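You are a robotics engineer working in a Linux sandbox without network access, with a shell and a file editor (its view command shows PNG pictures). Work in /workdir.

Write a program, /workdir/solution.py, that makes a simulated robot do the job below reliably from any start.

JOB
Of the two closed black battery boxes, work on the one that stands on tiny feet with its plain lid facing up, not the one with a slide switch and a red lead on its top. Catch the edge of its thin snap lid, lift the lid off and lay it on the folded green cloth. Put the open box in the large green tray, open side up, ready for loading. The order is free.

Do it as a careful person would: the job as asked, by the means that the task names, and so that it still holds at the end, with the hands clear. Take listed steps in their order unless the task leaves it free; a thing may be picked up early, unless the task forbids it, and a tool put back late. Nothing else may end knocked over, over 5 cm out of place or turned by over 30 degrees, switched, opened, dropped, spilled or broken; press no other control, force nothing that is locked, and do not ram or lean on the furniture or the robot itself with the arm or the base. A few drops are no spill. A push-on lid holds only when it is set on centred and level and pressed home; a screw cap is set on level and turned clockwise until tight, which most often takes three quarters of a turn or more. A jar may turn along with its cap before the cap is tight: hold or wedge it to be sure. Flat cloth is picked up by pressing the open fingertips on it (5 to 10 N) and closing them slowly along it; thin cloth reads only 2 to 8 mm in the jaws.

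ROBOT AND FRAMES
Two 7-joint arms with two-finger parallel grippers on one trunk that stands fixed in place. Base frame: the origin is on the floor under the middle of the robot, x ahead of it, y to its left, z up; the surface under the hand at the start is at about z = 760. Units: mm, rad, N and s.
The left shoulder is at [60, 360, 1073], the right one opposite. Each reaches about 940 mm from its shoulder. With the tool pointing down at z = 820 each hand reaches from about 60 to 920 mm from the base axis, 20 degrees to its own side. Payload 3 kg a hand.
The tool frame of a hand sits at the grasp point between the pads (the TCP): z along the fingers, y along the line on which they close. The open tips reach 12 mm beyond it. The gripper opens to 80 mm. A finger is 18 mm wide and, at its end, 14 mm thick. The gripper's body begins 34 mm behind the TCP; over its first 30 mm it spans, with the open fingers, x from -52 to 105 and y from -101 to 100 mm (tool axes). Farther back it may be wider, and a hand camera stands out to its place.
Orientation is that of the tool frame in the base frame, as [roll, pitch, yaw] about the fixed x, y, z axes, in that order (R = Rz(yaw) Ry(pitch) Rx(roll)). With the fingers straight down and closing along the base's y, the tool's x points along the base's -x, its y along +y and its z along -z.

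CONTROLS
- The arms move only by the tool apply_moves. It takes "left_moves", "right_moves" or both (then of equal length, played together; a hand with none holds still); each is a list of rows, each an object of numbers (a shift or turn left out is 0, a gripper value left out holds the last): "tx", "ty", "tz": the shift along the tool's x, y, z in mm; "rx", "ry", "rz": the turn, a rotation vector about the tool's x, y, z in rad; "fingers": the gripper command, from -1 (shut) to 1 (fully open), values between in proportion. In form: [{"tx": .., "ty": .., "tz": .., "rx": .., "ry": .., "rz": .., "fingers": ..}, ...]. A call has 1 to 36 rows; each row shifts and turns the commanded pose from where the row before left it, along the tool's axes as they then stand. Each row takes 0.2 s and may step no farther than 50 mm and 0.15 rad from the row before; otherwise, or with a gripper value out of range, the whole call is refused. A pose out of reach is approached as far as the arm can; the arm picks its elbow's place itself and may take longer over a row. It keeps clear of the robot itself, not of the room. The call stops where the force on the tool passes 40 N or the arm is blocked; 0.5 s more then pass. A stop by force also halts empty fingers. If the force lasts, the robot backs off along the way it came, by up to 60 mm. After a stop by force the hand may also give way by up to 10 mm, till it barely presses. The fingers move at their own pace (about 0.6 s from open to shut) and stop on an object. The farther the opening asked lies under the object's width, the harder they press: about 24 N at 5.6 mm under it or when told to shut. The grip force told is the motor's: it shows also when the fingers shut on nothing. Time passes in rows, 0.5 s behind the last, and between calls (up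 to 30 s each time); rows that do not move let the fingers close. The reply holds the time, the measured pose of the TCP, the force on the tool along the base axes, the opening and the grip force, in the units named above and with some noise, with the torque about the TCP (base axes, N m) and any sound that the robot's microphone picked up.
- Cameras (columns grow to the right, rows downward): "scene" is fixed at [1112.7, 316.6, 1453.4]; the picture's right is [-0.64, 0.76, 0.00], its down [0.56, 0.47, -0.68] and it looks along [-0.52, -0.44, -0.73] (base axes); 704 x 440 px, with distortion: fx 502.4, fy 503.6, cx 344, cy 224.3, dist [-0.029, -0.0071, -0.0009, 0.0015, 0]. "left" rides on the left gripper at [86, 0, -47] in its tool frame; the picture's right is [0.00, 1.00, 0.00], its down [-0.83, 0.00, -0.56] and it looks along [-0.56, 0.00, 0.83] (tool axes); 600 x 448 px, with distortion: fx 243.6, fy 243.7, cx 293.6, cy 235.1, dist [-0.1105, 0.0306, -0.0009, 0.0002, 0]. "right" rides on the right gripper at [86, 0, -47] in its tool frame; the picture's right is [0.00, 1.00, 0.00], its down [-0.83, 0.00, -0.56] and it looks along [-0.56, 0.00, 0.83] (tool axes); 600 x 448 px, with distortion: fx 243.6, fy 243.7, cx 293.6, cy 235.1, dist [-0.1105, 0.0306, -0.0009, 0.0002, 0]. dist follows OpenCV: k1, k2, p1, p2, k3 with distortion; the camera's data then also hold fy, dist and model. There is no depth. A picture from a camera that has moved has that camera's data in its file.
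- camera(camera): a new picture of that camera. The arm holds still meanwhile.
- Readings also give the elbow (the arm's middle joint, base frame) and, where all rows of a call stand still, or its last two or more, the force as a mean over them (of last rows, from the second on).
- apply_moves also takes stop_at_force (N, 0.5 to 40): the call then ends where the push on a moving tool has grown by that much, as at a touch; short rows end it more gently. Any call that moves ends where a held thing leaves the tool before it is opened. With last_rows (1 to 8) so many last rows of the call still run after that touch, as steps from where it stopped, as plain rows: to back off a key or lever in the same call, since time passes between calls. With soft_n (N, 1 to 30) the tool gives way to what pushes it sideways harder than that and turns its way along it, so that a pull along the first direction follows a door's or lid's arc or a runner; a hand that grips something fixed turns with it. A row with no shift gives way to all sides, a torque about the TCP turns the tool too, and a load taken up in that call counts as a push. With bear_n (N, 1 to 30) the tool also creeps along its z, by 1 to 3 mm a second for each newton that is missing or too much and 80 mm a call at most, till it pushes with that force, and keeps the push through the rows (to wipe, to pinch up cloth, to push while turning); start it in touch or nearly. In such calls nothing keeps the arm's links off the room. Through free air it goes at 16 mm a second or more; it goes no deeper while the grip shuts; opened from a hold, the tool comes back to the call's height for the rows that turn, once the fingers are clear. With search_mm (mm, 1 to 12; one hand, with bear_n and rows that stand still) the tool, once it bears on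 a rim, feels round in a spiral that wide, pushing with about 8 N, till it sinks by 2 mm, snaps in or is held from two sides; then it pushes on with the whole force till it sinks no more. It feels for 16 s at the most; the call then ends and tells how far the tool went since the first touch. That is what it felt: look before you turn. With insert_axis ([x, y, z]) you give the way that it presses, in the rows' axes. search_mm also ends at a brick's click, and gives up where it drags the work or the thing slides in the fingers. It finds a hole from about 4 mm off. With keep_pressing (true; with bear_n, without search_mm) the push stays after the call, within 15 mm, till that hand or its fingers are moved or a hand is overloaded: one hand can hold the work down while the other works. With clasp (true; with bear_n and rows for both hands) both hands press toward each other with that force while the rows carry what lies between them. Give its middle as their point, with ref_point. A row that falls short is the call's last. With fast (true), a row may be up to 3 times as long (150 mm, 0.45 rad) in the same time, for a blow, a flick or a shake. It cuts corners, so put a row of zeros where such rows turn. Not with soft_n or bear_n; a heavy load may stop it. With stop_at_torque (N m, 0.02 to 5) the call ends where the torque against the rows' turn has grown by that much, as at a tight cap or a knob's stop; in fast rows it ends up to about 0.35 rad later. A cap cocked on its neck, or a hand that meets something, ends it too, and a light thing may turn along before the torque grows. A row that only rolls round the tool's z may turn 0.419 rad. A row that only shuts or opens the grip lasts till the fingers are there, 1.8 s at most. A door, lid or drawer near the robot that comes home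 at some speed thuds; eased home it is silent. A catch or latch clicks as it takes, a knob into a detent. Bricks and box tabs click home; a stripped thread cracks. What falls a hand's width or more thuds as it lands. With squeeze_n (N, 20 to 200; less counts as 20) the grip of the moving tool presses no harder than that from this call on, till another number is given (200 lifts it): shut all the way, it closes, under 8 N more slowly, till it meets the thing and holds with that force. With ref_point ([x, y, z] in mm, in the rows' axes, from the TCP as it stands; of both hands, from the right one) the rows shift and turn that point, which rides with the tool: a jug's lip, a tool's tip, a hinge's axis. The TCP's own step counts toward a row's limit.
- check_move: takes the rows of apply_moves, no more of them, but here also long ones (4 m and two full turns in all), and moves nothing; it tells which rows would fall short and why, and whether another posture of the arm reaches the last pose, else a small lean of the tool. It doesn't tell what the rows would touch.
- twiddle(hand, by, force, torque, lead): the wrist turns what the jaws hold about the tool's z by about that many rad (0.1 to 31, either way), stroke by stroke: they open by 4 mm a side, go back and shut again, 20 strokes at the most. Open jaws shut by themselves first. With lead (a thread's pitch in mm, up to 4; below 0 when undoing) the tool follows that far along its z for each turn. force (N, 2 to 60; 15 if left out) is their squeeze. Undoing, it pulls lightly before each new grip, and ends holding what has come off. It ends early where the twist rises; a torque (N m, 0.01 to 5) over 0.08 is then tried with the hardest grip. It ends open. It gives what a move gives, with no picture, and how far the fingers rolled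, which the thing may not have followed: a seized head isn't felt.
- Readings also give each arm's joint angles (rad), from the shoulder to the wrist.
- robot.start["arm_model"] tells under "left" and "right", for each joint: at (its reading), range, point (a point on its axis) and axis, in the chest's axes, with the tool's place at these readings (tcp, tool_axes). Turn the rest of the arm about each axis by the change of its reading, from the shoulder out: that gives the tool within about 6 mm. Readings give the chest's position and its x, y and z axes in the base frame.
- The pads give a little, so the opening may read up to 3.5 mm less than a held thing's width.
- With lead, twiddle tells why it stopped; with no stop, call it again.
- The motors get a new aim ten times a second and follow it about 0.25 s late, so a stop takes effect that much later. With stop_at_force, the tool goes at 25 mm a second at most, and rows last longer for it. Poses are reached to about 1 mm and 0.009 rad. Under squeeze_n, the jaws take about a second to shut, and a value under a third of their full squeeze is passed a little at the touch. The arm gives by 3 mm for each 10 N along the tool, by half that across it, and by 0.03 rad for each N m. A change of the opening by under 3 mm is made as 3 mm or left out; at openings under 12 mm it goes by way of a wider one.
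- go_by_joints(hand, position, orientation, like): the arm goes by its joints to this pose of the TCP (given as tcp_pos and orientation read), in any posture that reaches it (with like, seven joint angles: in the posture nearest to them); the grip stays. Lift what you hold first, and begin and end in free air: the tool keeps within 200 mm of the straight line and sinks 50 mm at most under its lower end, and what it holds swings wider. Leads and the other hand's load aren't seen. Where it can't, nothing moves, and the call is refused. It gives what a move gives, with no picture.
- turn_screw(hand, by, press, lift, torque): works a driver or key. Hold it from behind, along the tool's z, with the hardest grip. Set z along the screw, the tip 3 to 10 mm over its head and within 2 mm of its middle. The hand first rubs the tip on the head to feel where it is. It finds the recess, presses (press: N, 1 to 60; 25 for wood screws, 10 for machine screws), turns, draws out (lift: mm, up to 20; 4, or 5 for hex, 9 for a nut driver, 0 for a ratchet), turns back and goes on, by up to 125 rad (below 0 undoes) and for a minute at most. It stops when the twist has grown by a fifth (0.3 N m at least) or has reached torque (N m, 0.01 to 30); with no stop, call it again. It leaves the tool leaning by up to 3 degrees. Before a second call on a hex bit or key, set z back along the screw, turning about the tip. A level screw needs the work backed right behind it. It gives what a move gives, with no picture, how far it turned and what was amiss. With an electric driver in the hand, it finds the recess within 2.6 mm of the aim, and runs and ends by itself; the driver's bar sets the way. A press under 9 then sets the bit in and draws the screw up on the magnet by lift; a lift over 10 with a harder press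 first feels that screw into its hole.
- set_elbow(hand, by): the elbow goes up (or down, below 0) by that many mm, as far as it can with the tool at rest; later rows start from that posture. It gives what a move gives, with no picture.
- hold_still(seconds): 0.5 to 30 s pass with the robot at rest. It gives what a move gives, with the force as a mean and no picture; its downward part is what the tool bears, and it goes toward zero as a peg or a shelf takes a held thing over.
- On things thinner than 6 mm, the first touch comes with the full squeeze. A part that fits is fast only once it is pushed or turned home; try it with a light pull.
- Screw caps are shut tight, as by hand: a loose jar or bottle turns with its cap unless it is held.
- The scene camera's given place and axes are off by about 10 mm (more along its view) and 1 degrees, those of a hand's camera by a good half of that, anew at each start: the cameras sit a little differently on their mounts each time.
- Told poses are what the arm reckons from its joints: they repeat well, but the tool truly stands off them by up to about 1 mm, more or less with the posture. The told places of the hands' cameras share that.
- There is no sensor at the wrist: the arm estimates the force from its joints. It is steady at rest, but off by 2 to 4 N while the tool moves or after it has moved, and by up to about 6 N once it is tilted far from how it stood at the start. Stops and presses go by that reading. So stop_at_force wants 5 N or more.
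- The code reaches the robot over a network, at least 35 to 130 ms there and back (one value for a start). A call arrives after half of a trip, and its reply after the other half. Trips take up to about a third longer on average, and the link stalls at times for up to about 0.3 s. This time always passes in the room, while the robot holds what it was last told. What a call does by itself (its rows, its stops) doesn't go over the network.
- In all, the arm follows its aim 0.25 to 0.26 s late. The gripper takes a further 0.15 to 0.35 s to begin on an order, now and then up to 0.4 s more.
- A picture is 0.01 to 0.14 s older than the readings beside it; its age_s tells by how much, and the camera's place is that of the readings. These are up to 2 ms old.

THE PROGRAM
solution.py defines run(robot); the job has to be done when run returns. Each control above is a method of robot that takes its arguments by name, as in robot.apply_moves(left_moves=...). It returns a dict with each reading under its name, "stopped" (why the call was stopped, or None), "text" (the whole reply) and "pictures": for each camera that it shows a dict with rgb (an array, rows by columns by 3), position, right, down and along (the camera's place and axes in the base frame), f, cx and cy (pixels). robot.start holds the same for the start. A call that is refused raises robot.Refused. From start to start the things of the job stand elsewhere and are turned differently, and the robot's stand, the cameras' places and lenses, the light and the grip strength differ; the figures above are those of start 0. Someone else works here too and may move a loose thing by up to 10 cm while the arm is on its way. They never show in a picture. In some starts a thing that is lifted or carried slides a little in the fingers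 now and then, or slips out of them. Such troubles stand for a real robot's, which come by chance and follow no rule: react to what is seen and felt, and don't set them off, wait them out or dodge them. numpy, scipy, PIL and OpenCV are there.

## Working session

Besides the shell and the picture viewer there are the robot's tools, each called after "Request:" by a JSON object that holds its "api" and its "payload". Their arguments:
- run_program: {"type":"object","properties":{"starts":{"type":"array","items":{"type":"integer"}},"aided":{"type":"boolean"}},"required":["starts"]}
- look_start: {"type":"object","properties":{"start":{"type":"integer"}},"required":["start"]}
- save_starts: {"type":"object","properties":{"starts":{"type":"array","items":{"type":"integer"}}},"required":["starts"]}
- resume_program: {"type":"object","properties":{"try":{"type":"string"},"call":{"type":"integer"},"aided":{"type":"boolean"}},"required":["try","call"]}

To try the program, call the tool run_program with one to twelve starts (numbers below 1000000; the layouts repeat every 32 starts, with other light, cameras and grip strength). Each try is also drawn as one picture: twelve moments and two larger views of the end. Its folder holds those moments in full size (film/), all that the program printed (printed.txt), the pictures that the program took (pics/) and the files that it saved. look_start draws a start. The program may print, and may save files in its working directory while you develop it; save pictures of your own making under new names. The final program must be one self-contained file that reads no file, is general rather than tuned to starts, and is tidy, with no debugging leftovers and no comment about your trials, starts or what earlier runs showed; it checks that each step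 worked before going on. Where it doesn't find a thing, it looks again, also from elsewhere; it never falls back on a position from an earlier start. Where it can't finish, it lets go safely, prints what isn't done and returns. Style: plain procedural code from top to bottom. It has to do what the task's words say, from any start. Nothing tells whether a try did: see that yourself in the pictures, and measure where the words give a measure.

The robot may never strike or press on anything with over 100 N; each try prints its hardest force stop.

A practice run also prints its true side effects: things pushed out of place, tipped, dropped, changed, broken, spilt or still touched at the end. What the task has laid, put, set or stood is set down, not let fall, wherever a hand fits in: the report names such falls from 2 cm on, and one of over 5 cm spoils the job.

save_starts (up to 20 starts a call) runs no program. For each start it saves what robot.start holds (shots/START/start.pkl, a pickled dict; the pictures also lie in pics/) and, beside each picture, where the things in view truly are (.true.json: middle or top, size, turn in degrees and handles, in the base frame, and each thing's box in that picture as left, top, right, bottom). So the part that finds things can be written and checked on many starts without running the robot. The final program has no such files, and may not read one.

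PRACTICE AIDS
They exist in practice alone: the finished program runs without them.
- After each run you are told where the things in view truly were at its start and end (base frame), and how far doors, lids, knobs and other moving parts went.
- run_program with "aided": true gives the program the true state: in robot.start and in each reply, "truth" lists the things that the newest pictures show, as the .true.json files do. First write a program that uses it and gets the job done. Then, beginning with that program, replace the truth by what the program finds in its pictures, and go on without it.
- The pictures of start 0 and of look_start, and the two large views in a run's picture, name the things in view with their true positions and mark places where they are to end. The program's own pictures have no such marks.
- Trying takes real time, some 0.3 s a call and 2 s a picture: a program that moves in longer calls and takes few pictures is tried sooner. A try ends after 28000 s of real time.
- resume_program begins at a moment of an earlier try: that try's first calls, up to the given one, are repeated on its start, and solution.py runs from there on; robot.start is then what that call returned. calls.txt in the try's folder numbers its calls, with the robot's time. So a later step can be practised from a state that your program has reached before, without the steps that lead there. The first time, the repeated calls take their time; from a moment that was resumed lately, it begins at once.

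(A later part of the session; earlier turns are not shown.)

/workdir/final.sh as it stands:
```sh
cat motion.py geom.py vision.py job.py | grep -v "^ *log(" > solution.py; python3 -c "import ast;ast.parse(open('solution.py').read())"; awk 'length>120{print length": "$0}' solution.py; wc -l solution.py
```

Request:
{"api": "run_program", "payload": {"starts": [125,126,127,128,129,130,131,132,133,134,135,136], "aided": false}}

```text
start 125: the program ran to its end; ended at 171 s after 111 calls; force stops 0; side effects: none; picture: runs/060_start125/film.png
truly, at the start (base frame, mm): footed battery box middle [814.0, 73.0, 770.0], turned -94.0 degrees; folded cleaning cloth middle [651.0, -453.0, 770.0], turned -93.0 degrees; kit tray top [607.0, -196.0, 763.0], turned 94.0 degrees; alkaline battery middle [698.0, 203.0, 768.0], turned 3.0 degrees; alkaline battery middle [698.0, 189.0, 768.0], turned 3.0 degrees; purple nine volt battery middle [697.0, 166.0, 769.0], turned -89.0 degrees; red jumper wire middle [665.0, 262.0, 762.0]; red jumper wire middle [679.0, 264.0, 762.0]; black jumper wire middle [670.0, 303.0, 762.0]; orange jumper wire middle [686.0, 304.0, 762.0]; red battery lead middle [715.0, 102.0, 771.0]; black battery lead middle [717.0, 104.0, 770.0]; green jumper wire middle [692.0, 308.0, 762.0]; white jumper wire middle [698.0, 304.0, 762.0]; microphone board middle [747.0, 201.0, 766.0], turned -90.0 degrees; yellow jumper wire middle [711.0, 299.0, 762.0]
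truly, at the end (base frame, mm): footed battery box middle [607.0, -143.0, 771.0], turned 175.0 degrees; folded cleaning cloth middle [651.0, -453.0, 770.0], turned -93.0 degrees; kit tray top [607.0, -196.0, 763.0], turned 94.0 degrees; propeller middle [508.0, -616.0, 804.0], turned to 0.0 degrees (shut 0.0, open 360.0); motor module middle [500.0, -610.0, 780.0], turned -90.0 degrees; footed battery box lid middle [647.0, -454.0, 781.0], turned 175.0 degrees; lamp module middle [600.0, -610.0, 775.0], turned -90.0 degrees; alkaline battery middle [698.0, 203.0, 768.0], turned 3.0 degrees; alkaline battery middle [698.0, 189.0, 768.0], turned 3.0 degrees; red probe lead middle [699.0, 479.0, 766.0]; purple nine volt battery middle [697.0, 166.0, 769.0], turned -89.0 degrees; voltmeter module middle [700.0, -610.0, 771.0], turned -90.0 degrees; microphone board middle [747.0, 201.0, 766.0], turned -90.0 degrees; line sensor middle [782.0, 268.0, 765.0], turned -83.0 degrees; red probe middle [782.0, 448.0, 765.0], turned -90.0 degrees; black probe lead middle [699.0, 540.0, 766.0]
truly, parts that move: red button cap slides from 0 (shut) to 0 (open) mm: -0 at the start, -0 to -0 on the way, -0 at the end; green button cap slides from 0 (shut) to 0 (open) mm: -0 at the start, -0 to -0 on the way, -0 at the end; propeller turns from 0 (shut) to 360 (open) degrees: 0 at the start, 0 to 0 on the way, 0 at the end; yellow button cap slides from 0 (shut) to 0 (open) mm: -0 at the start, -0 to -0 on the way, -0 at the end; flat battery box switch slides from -3 (shut) to 0 (open) mm: -0 at the start, -0 to -0 on the way, -0 at the end; blue button cap slides from 0 (shut) to 0 (open) mm: -0 at the start, -0 to -0 on the way, -0 at the end; white button cap slides from 0 (shut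) to 0 (open) mm: -0 at the start, -0 to -0 on the way, -0 at the end
Done: the lid lies on the cloth
Done: the open box stands in the tray

start 126: the program ran to its end; ended at 163 s after 101 calls; force stops 0; side effects: none; picture: runs/060_start126/film.png
truly, at the start (base frame, mm): footed battery box middle [864.0, 73.0, 770.0], turned -94.0 degrees; folded cleaning cloth middle [660.0, -418.0, 770.0], turned -86.0 degrees; kit tray top [633.0, -190.0, 763.0], turned -90.0 degrees; kit tray middle [633.0, -190.0, 775.0], turned -90.0 degrees; red jumper pin middle [702.0, 227.0, 763.0], turned 162.0 degrees; purple nine volt battery middle [747.0, 166.0, 769.0], turned -89.0 degrees; alkaline battery middle [748.0, 189.0, 768.0], turned 3.0 degrees; alkaline battery middle [748.0, 203.0, 768.0], turned 3.0 degrees; red battery lead middle [765.0, 102.0, 771.0]; black battery lead middle [767.0, 104.0, 770.0]; red jumper wire middle [715.0, 262.0, 762.0]; barrel plug middle [750.0, 53.0, 766.0], turned 107.0 degrees; red jumper wire middle [729.0, 264.0, 762.0]; flat battery box lid middle [789.0, 128.0, 762.0], turned 86.0 degrees; flat battery box middle [789.0, 128.0, 771.0], turned 86.0 degrees; black jumper wire middle [720.0, 303.0, 762.0]
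truly, at the end (base frame, mm): footed battery box middle [636.0, -157.0, 772.0], turned 177.0 degrees; folded cleaning cloth middle [660.0, -418.0, 770.0], turned -86.0 degrees; kit tray top [633.0, -190.0, 763.0], turned -90.0 degrees; propeller middle [558.0, -616.0, 804.0], turned to 0.0 degrees (shut 0.0, open 360.0); motor module middle [550.0, -610.0, 780.0], turned -90.0 degrees; footed battery box lid middle [659.0, -416.0, 781.0], turned 176.0 degrees; lamp module middle [650.0, -610.0, 775.0], turned -90.0 degrees; red jumper wire middle [715.0, 262.0, 762.0]; red jumper wire middle [729.0, 264.0, 762.0]; blue jumper wire middle [755.0, 308.0, 762.0]; yellow jumper wire middle [761.0, 299.0, 762.0]; alkaline battery middle [748.0, 203.0, 768.0], turned 3.0 degrees; alkaline battery middle [748.0, 189.0, 768.0], turned 3.0 degrees; red probe lead middle [749.0, 479.0, 766.0]; purple nine volt battery middle [747.0, 166.0, 769.0], turned -89.0 degrees; voltmeter module middle [750.0, -610.0, 771.0], turned -90.0 degrees
truly, parts that move: red button cap slides from 0 (shut) to 0 (open) mm: -0 at the start, -0 to -0 on the way, -0 at the end; propeller turns from 0 (shut) to 360 (open) degrees: 0 at the start, 0 to 0 on the way, 0 at the end; flat battery box switch slides from -3 (shut) to 0 (open) mm: -0 at the start, -0 to -0 on the way, -0 at the end; yellow button cap slides from 0 (shut) to 0 (open) mm: -0 at the start, -0 to -0 on the way, -0 at the end; gas sensor trimmer turns from -120 (shut) to 120 (open) degrees: -0 at the start, -0 to -0 on the way, -0 at the end; green button cap slides from 0 (shut) to 0 (open) mm: -0 at the start, -0 to -0 on the way, -0 at the end; blue button cap slides from 0 (shut) to 0 (open) mm: -0 at the start, -0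 to -0 on the way, -0 at the end; white button cap slides from 0 (shut) to 0 (open) mm: -0 at the start, -0 to -0 on the way, -0 at the end
Done: the lid lies on the cloth
Done: the open box stands in the tray

start 127: the program ran to its end; ended at 217 s after 148 calls; force stops 0; side effects: box a tipped; picture: runs/060_start127/film.png
truly, at the start (base frame, mm): footed battery box middle [814.0, 173.0, 770.0], turned -94.0 degrees; folded cleaning cloth middle [646.0, -319.0, 770.0], turned 94.0 degrees; kit tray top [583.0, -90.0, 763.0], turned -90.0 degrees; kit tray middle [583.0, -90.0, 775.0], turned -90.0 degrees; red button cap middle [823.0, -223.0, 773.0], slid to -0.0 (shut 0.0, open 0.0); green button cap middle [831.0, -243.0, 773.0], slid to -0.0 (shut 0.0, open 0.0); propeller middle [508.0, -516.0, 804.0], turned to 0.0 degrees (shut 0.0, open 360.0); buttons tray middle [840.0, -250.0, 767.0], turned -90.0 degrees; blue button cap middle [853.0, -228.0, 773.0], slid to -0.0 (shut 0.0, open 0.0); barrel plug middle [700.0, 153.0, 766.0], turned 107.0 degrees; motor module middle [500.0, -510.0, 780.0], turned -90.0 degrees; white button cap middle [848.0, -275.0, 773.0], slid to -0.0 (shut 0.0, open 0.0); pliers middle [642.0, 808.0, 768.0], turned -85.0 degrees; worn grey nine volt battery middle [871.0, -80.0, 768.0], turned -76.0 degrees; lamp module middle [600.0, -510.0, 775.0], turned -90.0 degrees; black holder lead middle [744.0, 144.0, 764.0]
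truly, at the end (base frame, mm): footed battery box middle [763.0, -188.0, 776.0], turned 71.0 degrees; folded cleaning cloth middle [646.0, -320.0, 770.0], turned 93.0 degrees; kit tray top [584.0, -90.0, 763.0], turned -90.0 degrees; propeller middle [508.0, -516.0, 804.0], turned to 0.0 degrees (shut 0.0, open 360.0); motor module middle [500.0, -510.0, 780.0], turned -90.0 degrees; lamp module middle [600.0, -510.0, 775.0], turned -90.0 degrees; alkaline battery middle [698.0, 303.0, 768.0], turned 3.0 degrees; alkaline battery middle [698.0, 289.0, 768.0], turned 3.0 degrees; purple nine volt battery middle [697.0, 266.0, 769.0], turned -89.0 degrees; voltmeter module middle [700.0, -510.0, 771.0], turned -90.0 degrees; red battery lead middle [715.0, 202.0, 771.0]; microphone board middle [747.0, 301.0, 766.0], turned -90.0 degrees; black battery lead middle [717.0, 204.0, 770.0]; footed battery box lid middle [641.0, -317.0, 781.0], turned -15.0 degrees; flat battery box middle [739.0, 228.0, 771.0], turned 86.0 degrees; gas sensor middle [770.0, 253.0, 769.0], turned -92.0 degrees
truly, parts that move: red button cap slides from 0 (shut) to 0 (open) mm: -0 at the start, -0 to -0 on the way, -0 at the end; green button cap slides from 0 (shut) to 0 (open) mm: -0 at the start, -0 to -0 on the way, -0 at the end; propeller turns from 0 (shut) to 360 (open) degrees: 0 at the start, 0 to 0 on the way, 0 at the end; blue button cap slides from 0 (shut) to 0 (open) mm: -0 at the start, -0 to -0 on the way, -0 at the end; white button cap slides from 0 (shut) to 0 (open) mm: -0 at the start, -0 to -0 on the way, -0 at the end; yellow button cap slides from 0 (shut) to 0 (open) mm: -0 at the start, -0 to -0 on the way, -0 at the end; flat battery box switch slides from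 -3 (shut) to 0 (open) mm: -0 at the start, -0 to -0 on the way, -0 at the end
Stopped: the battery box was not found
NOT done: the lid lies on the cloth
NOT done: the open box stands in the tray

start 128: the program ran to its end; ended at 139 s after 92 calls; force stops 0; side effects: none; picture: runs/060_start128/film.png
truly, at the start (base frame, mm): footed battery box middle [864.0, 123.0, 770.0], turned -94.0 degrees; folded cleaning cloth middle [658.0, -371.0, 770.0], turned -149.0 degrees; kit tray top [716.0, -119.0, 762.0], turned 2.0 degrees; purple nine volt battery middle [747.0, 216.0, 769.0], turned -89.0 degrees; alkaline battery middle [748.0, 239.0, 768.0], turned 3.0 degrees; alkaline battery middle [748.0, 253.0, 768.0], turned 3.0 degrees; red battery lead middle [765.0, 152.0, 771.0]; black battery lead middle [767.0, 154.0, 770.0]; red jumper wire middle [715.0, 312.0, 762.0]; barrel plug middle [750.0, 103.0, 766.0], turned 123.0 degrees; red jumper wire middle [729.0, 314.0, 762.0]; kit tray middle [716.0, -119.0, 774.0], turned 2.0 degrees; flat battery box middle [789.0, 177.0, 771.0], turned 86.0 degrees; flat battery box lid middle [789.0, 177.0, 762.0], turned 86.0 degrees; black jumper wire middle [720.0, 353.0, 762.0]; nine volt holder middle [784.0, 125.0, 771.0], turned -99.0 degrees
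truly, at the end (base frame, mm): footed battery box middle [668.0, -114.0, 771.0], turned -103.0 degrees; folded cleaning cloth middle [658.0, -371.0, 770.0], turned -149.0 degrees; kit tray top [716.0, -119.0, 762.0], turned 2.0 degrees; propeller middle [558.0, -566.0, 804.0], turned to 0.0 degrees (shut 0.0, open 360.0); motor module middle [550.0, -560.0, 780.0], turned -90.0 degrees; lamp module middle [650.0, -560.0, 775.0], turned -90.0 degrees; red jumper pin middle [702.0, 277.0, 763.0], turned 162.0 degrees; red jumper wire middle [715.0, 312.0, 762.0]; footed battery box lid middle [657.0, -371.0, 781.0], turned -102.0 degrees; red jumper pin middle [716.0, 251.0, 763.0], turned -80.0 degrees; red jumper wire middle [729.0, 314.0, 762.0]; alkaline battery middle [748.0, 253.0, 768.0], turned 3.0 degrees; alkaline battery middle [748.0, 239.0, 768.0], turned 3.0 degrees; purple nine volt battery middle [747.0, 216.0, 769.0], turned -89.0 degrees; voltmeter module middle [750.0, -560.0, 771.0], turned -90.0 degrees; microphone board middle [797.0, 250.0, 766.0], turned -90.0 degrees
truly, parts that move: red button cap slides from 0 (shut) to 0 (open) mm: -0 at the start, -0 to -0 on the way, -0 at the end; green button cap slides from 0 (shut) to 0 (open) mm: -0 at the start, -0 to -0 on the way, -0 at the end; blue button cap slides from 0 (shut) to 0 (open) mm: -0 at the start, -0 to -0 on the way, -0 at the end; propeller turns from 0 (shut) to 360 (open) degrees: 0 at the start, 0 to 0 on the way, 0 at the end; yellow button cap slides from 0 (shut) to 0 (open) mm: -0 at the start, -0 to -0 on the way, -0 at the end; flat battery box switch slides from -3 (shut) to 0 (open) mm: -0 at the start, -0 to -0 on the way, -0 at the end; white button cap slides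 from 0 (shut) to 0 (open) mm: -0 at the start, -0 to -0 on the way, -0 at the end
Done: the lid lies on the cloth
Done: the open box stands in the tray

start 129: the program ran to its end; ended at 167 s after 104 calls; force stops 0; side effects: none; picture: runs/060_start129/film.png
truly, at the start (base frame, mm): footed battery box middle [814.0, 123.0, 770.0], turned -94.0 degrees; folded cleaning cloth middle [651.0, -384.0, 770.0], turned 9.0 degrees; kit tray top [688.0, -105.0, 763.0], turned -3.0 degrees; red jumper pin middle [666.0, 251.0, 763.0], turned -80.0 degrees; purple nine volt battery middle [697.0, 216.0, 769.0], turned -89.0 degrees; alkaline battery middle [698.0, 239.0, 768.0], turned 3.0 degrees; alkaline battery middle [698.0, 253.0, 768.0], turned 3.0 degrees; red jumper wire middle [665.0, 312.0, 762.0]; red jumper wire middle [679.0, 314.0, 762.0]; red battery lead middle [715.0, 152.0, 771.0]; black battery lead middle [717.0, 154.0, 770.0]; black jumper wire middle [670.0, 353.0, 762.0]; barrel plug middle [700.0, 103.0, 766.0], turned 107.0 degrees; orange jumper wire middle [686.0, 354.0, 762.0]; flat battery box lid middle [739.0, 177.0, 762.0], turned 86.0 degrees; green jumper wire middle [692.0, 358.0, 762.0]
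truly, at the end (base frame, mm): footed battery box middle [641.0, -101.0, 771.0], turned -108.0 degrees; folded cleaning cloth middle [651.0, -384.0, 770.0], turned 9.0 degrees; kit tray top [688.0, -105.0, 763.0], turned -3.0 degrees; propeller middle [508.0, -566.0, 804.0], turned to 0.0 degrees (shut 0.0, open 360.0); motor module middle [500.0, -560.0, 780.0], turned -90.0 degrees; lamp module middle [600.0, -560.0, 775.0], turned -90.0 degrees; red jumper wire middle [665.0, 312.0, 762.0]; red jumper pin middle [652.0, 277.0, 763.0], turned 162.0 degrees; black jumper wire middle [670.0, 353.0, 762.0]; black jumper pin middle [680.0, 310.0, 763.0], turned -73.0 degrees; red jumper wire middle [679.0, 314.0, 762.0]; red jumper pin middle [666.0, 251.0, 763.0], turned -80.0 degrees; orange jumper pin middle [687.0, 306.0, 763.0], turned -91.0 degrees; orange jumper wire middle [686.0, 354.0, 762.0]; green jumper pin middle [692.0, 312.0, 763.0], turned -82.0 degrees; green jumper wire middle [692.0, 358.0, 762.0]
truly, parts that move: red button cap slides from 0 (shut) to 0 (open) mm: -0 at the start, -0 to -0 on the way, -0 at the end; propeller turns from 0 (shut) to 360 (open) degrees: 0 at the start, 0 to 0 on the way, 0 at the end; yellow button cap slides from 0 (shut) to 0 (open) mm: -0 at the start, -0 to -0 on the way, -0 at the end; flat battery box switch slides from -3 (shut) to 0 (open) mm: -0 at the start, -0 to -0 on the way, -0 at the end; green button cap slides from 0 (shut) to 0 (open) mm: -0 at the start, -0 to -0 on the way, -0 at the end; blue button cap slides from 0 (shut) to 0 (open) mm: -0 at the start, -0 to -0 on the way, -0 at the end; white button cap slides from 0 (shut) to 0 (open) mm: -0 at the start, -0 to -0 on the way, -0 at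 the end
Done: the lid lies on the cloth
Done: the open box stands in the tray

start 130: the program ran to its end; ended at 144 s after 91 calls; force stops 0; side effects: none; picture: runs/060_start130/film.png
truly, at the start (base frame, mm): footed battery box middle [814.0, 123.0, 770.0], turned -94.0 degrees; folded cleaning cloth middle [627.0, -398.0, 770.0], turned 166.0 degrees; kit tray top [583.0, -140.0, 763.0], turned -90.0 degrees; purple nine volt battery middle [697.0, 216.0, 769.0], turned -89.0 degrees; alkaline battery middle [698.0, 239.0, 768.0], turned 3.0 degrees; alkaline battery middle [698.0, 253.0, 768.0], turned 3.0 degrees; red battery lead middle [715.0, 152.0, 771.0]; black battery lead middle [717.0, 154.0, 770.0]; red jumper wire middle [665.0, 312.0, 762.0]; red jumper wire middle [679.0, 314.0, 762.0]; barrel plug middle [700.0, 103.0, 766.0], turned 107.0 degrees; flat battery box lid middle [739.0, 177.0, 762.0], turned 86.0 degrees; flat battery box middle [739.0, 177.0, 771.0], turned 86.0 degrees; microphone board middle [747.0, 251.0, 766.0], turned -90.0 degrees; black jumper wire middle [670.0, 353.0, 762.0]; nine volt holder middle [734.0, 125.0, 771.0], turned -99.0 degrees
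truly, at the end (base frame, mm): footed battery box middle [581.0, -90.0, 771.0], turned 176.0 degrees; folded cleaning cloth middle [627.0, -398.0, 770.0], turned 166.0 degrees; kit tray top [583.0, -140.0, 763.0], turned -90.0 degrees; propeller middle [508.0, -566.0, 804.0], turned to 0.0 degrees (shut 0.0, open 360.0); motor module middle [500.0, -560.0, 780.0], turned -90.0 degrees; lamp module middle [600.0, -560.0, 775.0], turned -90.0 degrees; footed battery box lid middle [627.0, -395.0, 781.0], turned 177.0 degrees; alkaline battery middle [698.0, 253.0, 768.0], turned 3.0 degrees; alkaline battery middle [698.0, 239.0, 768.0], turned 3.0 degrees; purple nine volt battery middle [697.0, 216.0, 769.0], turned -89.0 degrees; voltmeter module middle [700.0, -560.0, 771.0], turned -90.0 degrees; microphone board middle [747.0, 251.0, 766.0], turned -90.0 degrees; line sensor middle [782.0, 318.0, 765.0], turned -83.0 degrees; red battery lead middle [715.0, 152.0, 771.0]; black battery lead middle [717.0, 154.0, 770.0]; digit display middle [777.0, 251.0, 767.0], turned -93.0 degrees
truly, parts that move: propeller turns from 0 (shut) to 360 (open) degrees: 0 at the start, 0 to 0 on the way, 0 at the end; yellow button cap slides from 0 (shut) to 0 (open) mm: -0 at the start, -0 to -0 on the way, -0 at the end; flat battery box switch slides from -3 (shut) to 0 (open) mm: -0 at the start, -0 to -0 on the way, -0 at the end; red button cap slides from 0 (shut) to 0 (open) mm: -0 at the start, -0 to -0 on the way, -0 at the end; green button cap slides from 0 (shut) to 0 (open) mm: -0 at the start, -0 to -0 on the way, -0 at the end; white button cap slides from 0 (shut) to 0 (open) mm: -0 at the start, -0 to -0 on the way, -0 at the end; blue button cap slides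 from 0 (shut) to 0 (open) mm: -0 at the start, -0 to -0 on the way, -0 at the end
Done: the lid lies on the cloth
Done: the open box stands in the tray

start 131: the program ran to its end; ended at 128 s after 84 calls; force stops 0; side effects: none; picture: runs/060_start131/film.png
truly, at the start (base frame, mm): footed battery box middle [814.0, 123.0, 770.0], turned -94.0 degrees; folded cleaning cloth middle [614.0, -336.0, 770.0], turned -121.0 degrees; kit tray top [651.0, -131.0, 762.0], turned -176.0 degrees; red jumper wire middle [665.0, 312.0, 762.0]; alkaline battery middle [698.0, 253.0, 768.0], turned 3.0 degrees; purple nine volt battery middle [697.0, 216.0, 769.0], turned -89.0 degrees; red jumper wire middle [679.0, 314.0, 762.0]; alkaline battery middle [698.0, 239.0, 768.0], turned 3.0 degrees; black jumper wire middle [670.0, 353.0, 762.0]; orange jumper wire middle [686.0, 354.0, 762.0]; green jumper wire middle [692.0, 358.0, 762.0]; white jumper wire middle [698.0, 353.0, 762.0]; kit tray middle [651.0, -131.0, 774.0], turned -176.0 degrees; red battery lead middle [715.0, 152.0, 771.0]; black battery lead middle [717.0, 154.0, 770.0]; blue jumper wire middle [705.0, 358.0, 762.0]
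truly, at the end (base frame, mm): footed battery box middle [602.0, -129.0, 771.0], turned -102.0 degrees; folded cleaning cloth middle [614.0, -336.0, 770.0], turned -121.0 degrees; kit tray top [651.0, -131.0, 762.0], turned -176.0 degrees; propeller middle [508.0, -566.0, 804.0], turned to 0.0 degrees (shut 0.0, open 360.0); motor module middle [500.0, -560.0, 780.0], turned -90.0 degrees; lamp module middle [600.0, -560.0, 775.0], turned -90.0 degrees; red jumper pin middle [652.0, 277.0, 763.0], turned 162.0 degrees; red jumper pin middle [666.0, 251.0, 763.0], turned -80.0 degrees; alkaline battery middle [698.0, 253.0, 768.0], turned 3.0 degrees; alkaline battery middle [698.0, 239.0, 768.0], turned 3.0 degrees; footed battery box lid middle [610.0, -336.0, 781.0], turned -101.0 degrees; purple nine volt battery middle [697.0, 216.0, 769.0], turned -89.0 degrees; voltmeter module middle [700.0, -560.0, 771.0], turned -90.0 degrees; microphone board middle [747.0, 251.0, 766.0], turned -90.0 degrees; red battery lead middle [715.0, 152.0, 771.0]; black battery lead middle [717.0, 154.0, 770.0]
truly, parts that move: red button cap slides from 0 (shut) to 0 (open) mm: -0 at the start, -0 to -0 on the way, -0 at the end; green button cap slides from 0 (shut) to 0 (open) mm: -0 at the start, -0 to -0 on the way, -0 at the end; blue button cap slides from 0 (shut) to 0 (open) mm: -0 at the start, -0 to -0 on the way, -0 at the end; propeller turns from 0 (shut) to 360 (open) degrees: 0 at the start, 0 to 0 on the way, 0 at the end; yellow button cap slides from 0 (shut) to 0 (open) mm: -0 at the start, -0 to -0 on the way, -0 at the end; flat battery box switch slides from -3 (shut) to 0 (open) mm: -0 at the start, -0 to -0 on the way, -0 at the end; white button cap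 slides from 0 (shut) to 0 (open) mm: -0 at the start, -0 to -0 on the way, -0 at the end
Done: the lid lies on the cloth
Done: the open box stands in the tray

start 132: the program ran to its end; ended at 148 s after 95 calls; force stops 0; side effects: none; picture: runs/060_start132/film.png
truly, at the start (base frame, mm): footed battery box middle [764.0, 123.0, 770.0], turned -94.0 degrees; folded cleaning cloth middle [551.0, -387.0, 770.0], turned -177.0 degrees; kit tray top [551.0, -156.0, 762.0], turned 173.0 degrees; kit tray middle [551.0, -156.0, 774.0], turned 173.0 degrees; red jumper pin middle [602.0, 277.0, 763.0], turned 162.0 degrees; purple nine volt battery middle [647.0, 216.0, 769.0], turned -89.0 degrees; red jumper wire middle [615.0, 312.0, 762.0]; alkaline battery middle [648.0, 239.0, 768.0], turned 3.0 degrees; alkaline battery middle [648.0, 253.0, 768.0], turned 3.0 degrees; black jumper pin middle [630.0, 310.0, 763.0], turned -73.0 degrees; red jumper wire middle [629.0, 314.0, 762.0]; orange jumper pin middle [637.0, 306.0, 763.0], turned -91.0 degrees; red jumper pin middle [600.0, 371.0, 763.0], turned 106.0 degrees; green jumper pin middle [642.0, 312.0, 763.0], turned -82.0 degrees; red battery lead middle [665.0, 152.0, 771.0]; white jumper pin middle [648.0, 306.0, 763.0], turned -79.0 degrees
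truly, at the end (base frame, mm): footed battery box middle [504.0, -143.0, 771.0], turned -113.0 degrees; folded cleaning cloth middle [551.0, -387.0, 770.0], turned -177.0 degrees; kit tray top [552.0, -156.0, 762.0], turned 173.0 degrees; propeller middle [458.0, -566.0, 804.0], turned to 0.0 degrees (shut 0.0, open 360.0); motor module middle [450.0, -560.0, 780.0], turned -90.0 degrees; lamp module middle [550.0, -560.0, 775.0], turned -90.0 degrees; red jumper pin middle [600.0, 371.0, 763.0], turned 106.0 degrees; red jumper wire middle [615.0, 312.0, 762.0]; black jumper wire middle [620.0, 353.0, 762.0]; red jumper pin middle [602.0, 277.0, 763.0], turned 162.0 degrees; footed battery box lid middle [553.0, -384.0, 781.0], turned -114.0 degrees; black jumper pin middle [630.0, 310.0, 763.0], turned -73.0 degrees; red jumper wire middle [629.0, 314.0, 762.0]; black jumper pin middle [613.0, 397.0, 763.0], turned 99.0 degrees; red jumper pin middle [626.0, 378.0, 763.0], turned 97.0 degrees; orange jumper pin middle [637.0, 306.0, 763.0], turned -91.0 degrees
truly, parts that move: red button cap slides from 0 (shut) to 0 (open) mm: -0 at the start, -0 to -0 on the way, -0 at the end; green button cap slides from 0 (shut) to 0 (open) mm: -0 at the start, -0 to -0 on the way, -0 at the end; blue button cap slides from 0 (shut) to 0 (open) mm: -0 at the start, -0 to -0 on the way, -0 at the end; white button cap slides from 0 (shut) to 0 (open) mm: -0 at the start, -0 to -0 on the way, -0 at the end; propeller turns from 0 (shut) to 360 (open) degrees: 0 at the start, 0 to 0 on the way, 0 at the end; yellow button cap slides from 0 (shut) to 0 (open) mm: -0 at the start, -0 to -0 on the way, -0 at the end; flat battery box switch slides from -3 (shut) to 0 (open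) mm: -0 at the start, -0 to -0 on the way, -0 at the end
Done: the lid lies on the cloth
Done: the open box stands in the tray

start 133: the program ran to its end; ended at 131 s after 84 calls; force stops 0; side effects: none; picture: runs/060_start133/film.png
truly, at the start (base frame, mm): footed battery box middle [864.0, 123.0, 770.0], turned -94.0 degrees; folded cleaning cloth middle [704.0, -371.0, 770.0], turned -55.0 degrees; kit tray top [660.0, -160.0, 762.0], turned -171.0 degrees; kit tray middle [660.0, -160.0, 774.0], turned -171.0 degrees; purple nine volt battery middle [747.0, 216.0, 769.0], turned -89.0 degrees; alkaline battery middle [748.0, 239.0, 768.0], turned 3.0 degrees; red battery lead middle [765.0, 152.0, 771.0]; black battery lead middle [767.0, 154.0, 770.0]; alkaline battery middle [748.0, 253.0, 768.0], turned 3.0 degrees; barrel plug middle [750.0, 103.0, 766.0], turned 123.0 degrees; red jumper wire middle [715.0, 312.0, 762.0]; red jumper wire middle [729.0, 314.0, 762.0]; nine volt holder middle [784.0, 125.0, 771.0], turned -99.0 degrees; flat battery box middle [789.0, 177.0, 771.0], turned 86.0 degrees; black jumper wire middle [720.0, 353.0, 762.0]; black holder lead middle [794.0, 94.0, 764.0]
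truly, at the end (base frame, mm): footed battery box middle [612.0, -162.0, 771.0], turned -96.0 degrees; folded cleaning cloth middle [704.0, -371.0, 770.0], turned -55.0 degrees; kit tray top [660.0, -160.0, 762.0], turned -171.0 degrees; propeller middle [558.0, -566.0, 804.0], turned to 0.0 degrees (shut 0.0, open 360.0); motor module middle [550.0, -560.0, 780.0], turned -90.0 degrees; lamp module middle [650.0, -560.0, 775.0], turned -90.0 degrees; alkaline battery middle [748.0, 253.0, 768.0], turned 3.0 degrees; alkaline battery middle [748.0, 239.0, 768.0], turned 3.0 degrees; footed battery box lid middle [704.0, -367.0, 781.0], turned -95.0 degrees; purple nine volt battery middle [747.0, 216.0, 769.0], turned -89.0 degrees; voltmeter module middle [750.0, -560.0, 771.0], turned -90.0 degrees; microphone board middle [797.0, 250.0, 766.0], turned -90.0 degrees; red battery lead middle [765.0, 152.0, 771.0]; black battery lead middle [767.0, 154.0, 770.0]; red probe lead middle [749.0, 529.0, 766.0]; line sensor middle [832.0, 318.0, 765.0], turned -83.0 degrees
truly, parts that move: red button cap slides from 0 (shut) to 0 (open) mm: -0 at the start, -0 to -0 on the way, -0 at the end; green button cap slides from 0 (shut) to 0 (open) mm: -0 at the start, -0 to -0 on the way, -0 at the end; blue button cap slides from 0 (shut) to 0 (open) mm: -0 at the start, -0 to -0 on the way, -0 at the end; propeller turns from 0 (shut) to 360 (open) degrees: 0 at the start, 0 to 0 on the way, 0 at the end; yellow button cap slides from 0 (shut) to 0 (open) mm: -0 at the start, -0 to -0 on the way, -0 at the end; flat battery box switch slides from -3 (shut) to 0 (open) mm: -0 at the start, -0 to -0 on the way, -0 at the end; white button cap slides from 0 (shut) to 0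 (open) mm: -0 at the start, -0 to -0 on the way, -0 at the end
Done: the lid lies on the cloth
Done: the open box stands in the tray

start 134: the program ran to its end; ended at 206 s after 144 calls; force stops 0; side effects: none; picture: runs/060_start134/film.png
truly, at the start (base frame, mm): footed battery box middle [864.0, 173.0, 770.0], turned -94.0 degrees; folded cleaning cloth middle [633.0, -305.0, 770.0], turned 68.0 degrees; kit tray top [709.0, -86.0, 762.0], turned 166.0 degrees; kit tray middle [709.0, -86.0, 774.0], turned 166.0 degrees; red jumper pin middle [702.0, 327.0, 763.0], turned 162.0 degrees; red jumper wire middle [715.0, 362.0, 762.0]; red jumper wire middle [729.0, 364.0, 762.0]; alkaline battery middle [748.0, 303.0, 768.0], turned 3.0 degrees; purple nine volt battery middle [747.0, 266.0, 769.0], turned -89.0 degrees; alkaline battery middle [748.0, 289.0, 768.0], turned 3.0 degrees; black jumper wire middle [720.0, 403.0, 762.0]; green jumper pin middle [742.0, 362.0, 763.0], turned -82.0 degrees; white jumper pin middle [748.0, 356.0, 763.0], turned -79.0 degrees; blue jumper pin middle [751.0, 362.0, 763.0], turned -77.0 degrees; orange jumper wire middle [736.0, 404.0, 762.0]; yellow jumper pin middle [759.0, 345.0, 763.0], turned -73.0 degrees
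truly, at the end (base frame, mm): footed battery box middle [663.0, -71.0, 771.0], turned -120.0 degrees; folded cleaning cloth middle [633.0, -305.0, 770.0], turned 68.0 degrees; kit tray top [710.0, -86.0, 762.0], turned 166.0 degrees; propeller middle [558.0, -516.0, 804.0], turned to 0.0 degrees (shut 0.0, open 360.0); motor module middle [550.0, -510.0, 780.0], turned -90.0 degrees; lamp module middle [650.0, -510.0, 775.0], turned -90.0 degrees; red jumper pin middle [702.0, 327.0, 763.0], turned 162.0 degrees; red jumper wire middle [715.0, 362.0, 762.0]; black jumper pin middle [730.0, 360.0, 763.0], turned -73.0 degrees; red jumper wire middle [729.0, 364.0, 762.0]; black jumper wire middle [720.0, 403.0, 762.0]; alkaline battery middle [748.0, 303.0, 768.0], turned 3.0 degrees; green jumper pin middle [742.0, 362.0, 763.0], turned -82.0 degrees; alkaline battery middle [748.0, 289.0, 768.0], turned 3.0 degrees; purple nine volt battery middle [747.0, 266.0, 769.0], turned -89.0 degrees; white jumper pin middle [748.0, 356.0, 763.0], turned -79.0 degrees
truly, parts that move: red button cap slides from 0 (shut) to 0 (open) mm: -0 at the start, -0 to -0 on the way, -0 at the end; green button cap slides from 0 (shut) to 0 (open) mm: -0 at the start, -0 to -0 on the way, -0 at the end; blue button cap slides from 0 (shut) to 0 (open) mm: -0 at the start, -0 to -0 on the way, -0 at the end; white button cap slides from 0 (shut) to 0 (open) mm: -0 at the start, -0 to -0 on the way, -0 at the end; propeller turns from 0 (shut) to 360 (open) degrees: 0 at the start, 0 to 0 on the way, 0 at the end; yellow button cap slides from 0 (shut) to 0 (open) mm: -0 at the start, -0 to -0 on the way, -0 at the end; flat battery box switch slides from -3 (shut) to 0 (open) mm: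 -0 at the start, -0 to -0 on the way, -0 at the end; gas sensor trimmer turns from -120 (shut) to 120 (open) degrees: -0 at the start, -0 to -0 on the way, -0 at the end
Done: the lid lies on the cloth
Done: the open box stands in the tray

start 135: the program ran to its end; ended at 154 s after 94 calls; force stops 0; side effects: none; picture: runs/060_start135/film.png
truly, at the start (base frame, mm): footed battery box middle [814.0, 173.0, 770.0], turned -94.0 degrees; folded cleaning cloth middle [601.0, -346.0, 770.0], turned -113.0 degrees; kit tray top [583.0, -90.0, 763.0], turned -90.0 degrees; kit tray middle [583.0, -90.0, 775.0], turned -90.0 degrees; purple nine volt battery middle [697.0, 266.0, 769.0], turned -89.0 degrees; alkaline battery middle [698.0, 289.0, 768.0], turned 3.0 degrees; alkaline battery middle [698.0, 303.0, 768.0], turned 3.0 degrees; red battery lead middle [715.0, 202.0, 771.0]; black battery lead middle [717.0, 204.0, 770.0]; red jumper wire middle [665.0, 362.0, 762.0]; barrel plug middle [700.0, 153.0, 766.0], turned 107.0 degrees; red jumper wire middle [679.0, 364.0, 762.0]; flat battery box middle [739.0, 227.0, 771.0], turned 86.0 degrees; black jumper wire middle [670.0, 403.0, 762.0]; nine volt holder middle [734.0, 175.0, 771.0], turned -99.0 degrees; microphone board middle [747.0, 301.0, 766.0], turned -90.0 degrees
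truly, at the end (base frame, mm): footed battery box middle [584.0, -41.0, 773.0], turned -179.0 degrees; folded cleaning cloth middle [601.0, -346.0, 770.0], turned -113.0 degrees; kit tray top [583.0, -90.0, 763.0], turned -90.0 degrees; propeller middle [508.0, -516.0, 804.0], turned to 0.0 degrees (shut 0.0, open 360.0); motor module middle [500.0, -510.0, 780.0], turned -90.0 degrees; lamp module middle [600.0, -510.0, 775.0], turned -90.0 degrees; red jumper wire middle [665.0, 362.0, 762.0]; red jumper wire middle [679.0, 364.0, 762.0]; black jumper wire middle [670.0, 403.0, 762.0]; alkaline battery middle [698.0, 303.0, 768.0], turned 3.0 degrees; alkaline battery middle [698.0, 289.0, 768.0], turned 3.0 degrees; footed battery box lid middle [602.0, -347.0, 781.0], turned 179.0 degrees; purple nine volt battery middle [697.0, 266.0, 769.0], turned -89.0 degrees; orange jumper wire middle [686.0, 404.0, 762.0]; green jumper wire middle [692.0, 408.0, 762.0]; white jumper wire middle [698.0, 403.0, 762.0]
truly, parts that move: red button cap slides from 0 (shut) to 0 (open) mm: -0 at the start, -0 to -0 on the way, -0 at the end; green button cap slides from 0 (shut) to 0 (open) mm: -0 at the start, -0 to -0 on the way, -0 at the end; blue button cap slides from 0 (shut) to 0 (open) mm: -0 at the start, -0 to -0 on the way, -0 at the end; white button cap slides from 0 (shut) to 0 (open) mm: -0 at the start, -0 to -0 on the way, -0 at the end; propeller turns from 0 (shut) to 360 (open) degrees: 0 at the start, 0 to 0 on the way, 0 at the end; yellow button cap slides from 0 (shut) to 0 (open) mm: -0 at the start, -0 to -0 on the way, -0 at the end; flat battery box switch slides from -3 (shut) to 0 (open) mm: -0 at the start, -0 to -0 on the way, -0 at the end
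Done: the lid lies on the cloth
Done: the open box stands in the tray

start 136: the program ran to its end; ended at 158 s after 109 calls; force stops 0; side effects: none; picture: runs/060_start136/film.png
truly, at the start (base frame, mm): footed battery box middle [764.0, 123.0, 770.0], turned -94.0 degrees; folded cleaning cloth middle [612.0, -357.0, 770.0], turned -75.0 degrees; kit tray top [563.0, -99.0, 763.0], turned 177.0 degrees; red jumper pin middle [602.0, 277.0, 763.0], turned 162.0 degrees; red jumper wire middle [615.0, 312.0, 762.0]; red jumper wire middle [629.0, 314.0, 762.0]; alkaline battery middle [648.0, 253.0, 768.0], turned 3.0 degrees; black jumper wire middle [620.0, 353.0, 762.0]; alkaline battery middle [648.0, 239.0, 768.0], turned 3.0 degrees; purple nine volt battery middle [647.0, 216.0, 769.0], turned -89.0 degrees; orange jumper wire middle [636.0, 354.0, 762.0]; green jumper wire middle [642.0, 358.0, 762.0]; white jumper wire middle [648.0, 353.0, 762.0]; blue jumper wire middle [655.0, 358.0, 762.0]; yellow jumper wire middle [661.0, 348.0, 762.0]; kit tray middle [563.0, -99.0, 775.0], turned 177.0 degrees
truly, at the end (base frame, mm): footed battery box middle [516.0, -96.0, 771.0], turned -106.0 degrees; folded cleaning cloth middle [612.0, -357.0, 770.0], turned -75.0 degrees; kit tray top [563.0, -99.0, 763.0], turned 177.0 degrees; propeller middle [458.0, -566.0, 804.0], turned to 0.0 degrees (shut 0.0, open 360.0); motor module middle [450.0, -560.0, 780.0], turned -90.0 degrees; lamp module middle [550.0, -560.0, 775.0], turned -90.0 degrees; red jumper wire middle [615.0, 312.0, 762.0]; red jumper pin middle [602.0, 277.0, 763.0], turned 162.0 degrees; black jumper pin middle [630.0, 310.0, 763.0], turned -73.0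 degrees; red jumper wire middle [629.0, 314.0, 762.0]; red jumper pin middle [616.0, 251.0, 763.0], turned -80.0 degrees; alkaline battery middle [648.0, 253.0, 768.0], turned 3.0 degrees; yellow jumper pin middle [659.0, 295.0, 763.0], turned -73.0 degrees; alkaline battery middle [648.0, 239.0, 768.0], turned 3.0 degrees; purple nine volt battery middle [647.0, 216.0, 769.0], turned -89.0 degrees; voltmeter module middle [650.0, -560.0, 771.0], turned -90.0 degrees
truly, parts that move: red button cap slides from 0 (shut) to 0 (open) mm: -0 at the start, -0 to -0 on the way, -0 at the end; green button cap slides from 0 (shut) to 0 (open) mm: -0 at the start, -0 to -0 on the way, -0 at the end; blue button cap slides from 0 (shut) to 0 (open) mm: -0 at the start, -0 to -0 on the way, -0 at the end; propeller turns from 0 (shut) to 360 (open) degrees: 0 at the start, 0 to 0 on the way, 0 at the end; yellow button cap slides from 0 (shut) to 0 (open) mm: -0 at the start, -0 to -0 on the way, -0 at the end; flat battery box switch slides from -3 (shut) to 0 (open) mm: -0 at the start, -0 to -0 on the way, -0 at the end; white button cap slides from 0 (shut) to 0 (open) mm: -0 at the start, -0 to -0 on the way, -0 at the end
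Done: the lid lies on the cloth
Done: the open box stands in the tray
```

```bash
cd /workdir; cp solution.py bak/final_v10.py; ls runs/060_start127 runs/060_start127/pics runs/060_start127/film | tr '\n' ' '; sed -n 40,110p runs/060_start127/calls.txt | awk '{printf "%s:%s:%s ",$1,$2,substr($4,1,3)}'
```

```text
runs/060_start127: calls.txt film film.png pics printed.txt solution.py  runs/060_start127/film: 00_0s.png 01_22s.png 02_38s.png 03_54s.png 04_72s.png 05_90s.png 06_101s.png 07_120s.png 08_143s.png 09_170s.png 10_193s.png 11_217s.png  runs/060_start127/pics: 000_left.json 000_left.png 000_right.json 000_right.png 000_scene.json 000_scene.png 002_right.json 002_right.png 005_right.json 005_right.png 007_right.json 007_right.png 010_right.json 010_right.png 014_left.json 014_left.png 016_left.json 016_left.png 019_left.json 019_left.png 021_left.json 021_left.png 024_left.json 024_left.png 026_left.json 026_left.png 028_left.json 028_left.png 034_left.json 034_left.png 036_left.json 036_left.png 042_left.json 042_left.png 044_left.json 044_left.png 047_left.json 047_left.png 052_left.json 052_left.png 054_left.json 054_left.png 060_left.json 060_left.png 062_left.json 062_left.png 065_left.json 065_left.png 070_left.json 070_left.png 072_left.json 072_left.png 074_left.json 074_left.png 081_right.json 081_right.png 084_right.json 084_right.png 086_right.json 086_right.png 089_right.json 089_right.png 093_right.json 093_right.png 096_right.json 096_right.png 098_right.json 098_right.png 101_right.json 101_right.png 111_right.json 111_right.png 113_right.json 113_right.png 115_right.json 115_right.png 118_right.json 118_right.png 134_right.json 134_right.png 136_right.json 136_right.png 139_right.json 139_right.png 146_right.json 146_right.png 148_right.json 148_right.png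 150_right.json 150_right.png 152_right.json 152_right.png 154_right.json 154_right.png 157_right.json 157_right.png 159_right.json 159_right.png 161_right.json 161_right.png 163_right.json 163_right.png 166_right.json 166_right.png 168_right.json 168_right.png 170_right.json 170_right.png 172_right.json 172_right.png 40:64.6:app 41:66.2:app 42:66.3:cam 43:68.3:app 44:68.4:cam 45:69.9:app 46:70.9:app 47:72.1:app 48:73.7:app 49:73.7:cam 50:75.3:app 51:75.4:cam 52:79.0:app 53:79.0:cam 54:80.3:app 55:82.5:app 56:84.3:app 57:84.4:cam 58:86.4:app 59:86.6:cam 60:88.8:app 61:88.9:cam 62:90.4:app 63:91.8:app 64:95.5:app 65:99.1:app 66:99.2:cam 67:100.7:app 68:100.8:cam 69:104.3:app 70:104.3:cam 71:106.5:app 72:106.7:cam 73:108.3:app 74:110.5:app 75:111.7:app 76:111.7:cam 77:113.7:app 78:113.8:cam 79:116.0:app 80:116.0:cam 81:120.0:app 82:120.1:cam 83:122.5:app 84:124.9:app 85:126.5:app 86:129.2:app 87:130.2:app 88:131.9:app 89:135.1:app 90:135.2:cam 91:136.7:app 92:136.8:cam 93:139.8:app 94:139.8:cam 95:143.1:app 96:143.2:cam 97:145.0:app 98:148.8:app 99:150.9:app 100:153.1:app 101:154.3:app 102:155.6:app 103:157.2:app 104:158.4:app 105:159.5:app 106:160.7:app 107:161.8:app 108:163.0:app 109:164.7:app 110:164.7:cam 
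```

View /workdir/runs/060_start127/film.png

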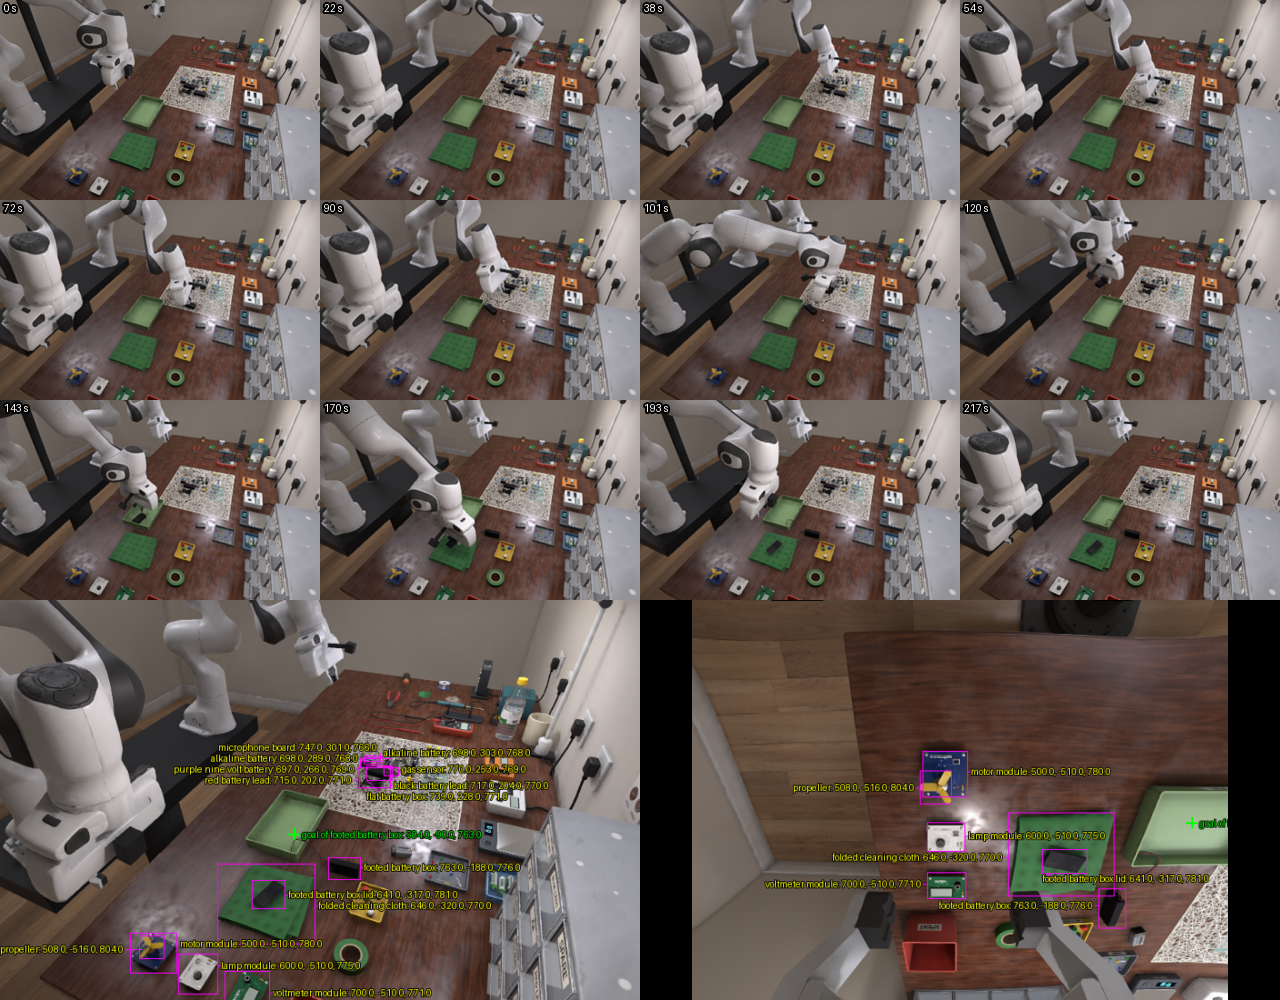

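```bash
cd /workdir && cat mont.py | head -20; P=runs/060_start127/pics; python3 mont.py pics/a.png 0.62 4 $P/{111,115,118,134,136,139,146,148,150,152,154,157}_right.png; sed -n 110,148p runs/060_start127/calls.txt | awk '{printf "%s:%s:%s ",$1,$2,substr($4,1,3)}'
```

```text
import sys,cv2,numpy as np
# mont.py out scale cols files...
out,sc,cols=sys.argv[1],float(sys.argv[2]),int(sys.argv[3])
ims=[]
for f in sys.argv[4:]:
    crop=None
    if '@' in f: f,c=f.split('@'); crop=[int(v) for v in c.split(',')]
    im=cv2.imread(f)
    if crop: im=im[crop[1]:crop[3],crop[0]:crop[2]]
    im=cv2.resize(im,None,fx=sc,fy=sc,interpolation=cv2.INTER_CUBIC if sc>1 else cv2.INTER_AREA)
    cv2.putText(im,'/'.join(f.split('/')[-3::2]),(4,14),0,0.45,(0,255,255),1)
    ims.append(im)
H=max(i.shape[0] for i in ims);W=max(i.shape[1] for i in ims)
rows=(len(ims)+cols-1)//cols
M=np.zeros((rows*H,cols*W,3),np.uint8)
for k,i in enumerate(ims): M[k//cols*H:k//cols*H+i.shape[0],k%cols*W:k%cols*W+i.shape[1]]=i
cv2.imwrite(out,M)
110:164.7:cam 111:167.7:app 112:167.8:cam 113:170.4:app 114:170.5:cam 115:172.7:app 116:175.3:app 117:176.5:app 118:178.0:app 119:181.2:app 120:181.2:cam 121:182.8:app 122:182.9:cam 123:184.8:app 124:184.9:cam 125:187.4:app 126:187.5:cam 127:189.1:app 128:189.2:cam 129:192.8:app 130:192.9:cam 131:194.9:app 132:195.0:cam 133:196.6:app 134:196.6:cam 135:200.3:app 136:200.3:cam 137:203.5:app 138:203.6:cam 139:205.2:app 140:205.2:cam 141:208.2:app 142:208.3:cam 143:209.8:app 144:209.9:cam 145:211.7:app 146:212.9:app 147:214.1:app 148:217.4:app 
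```

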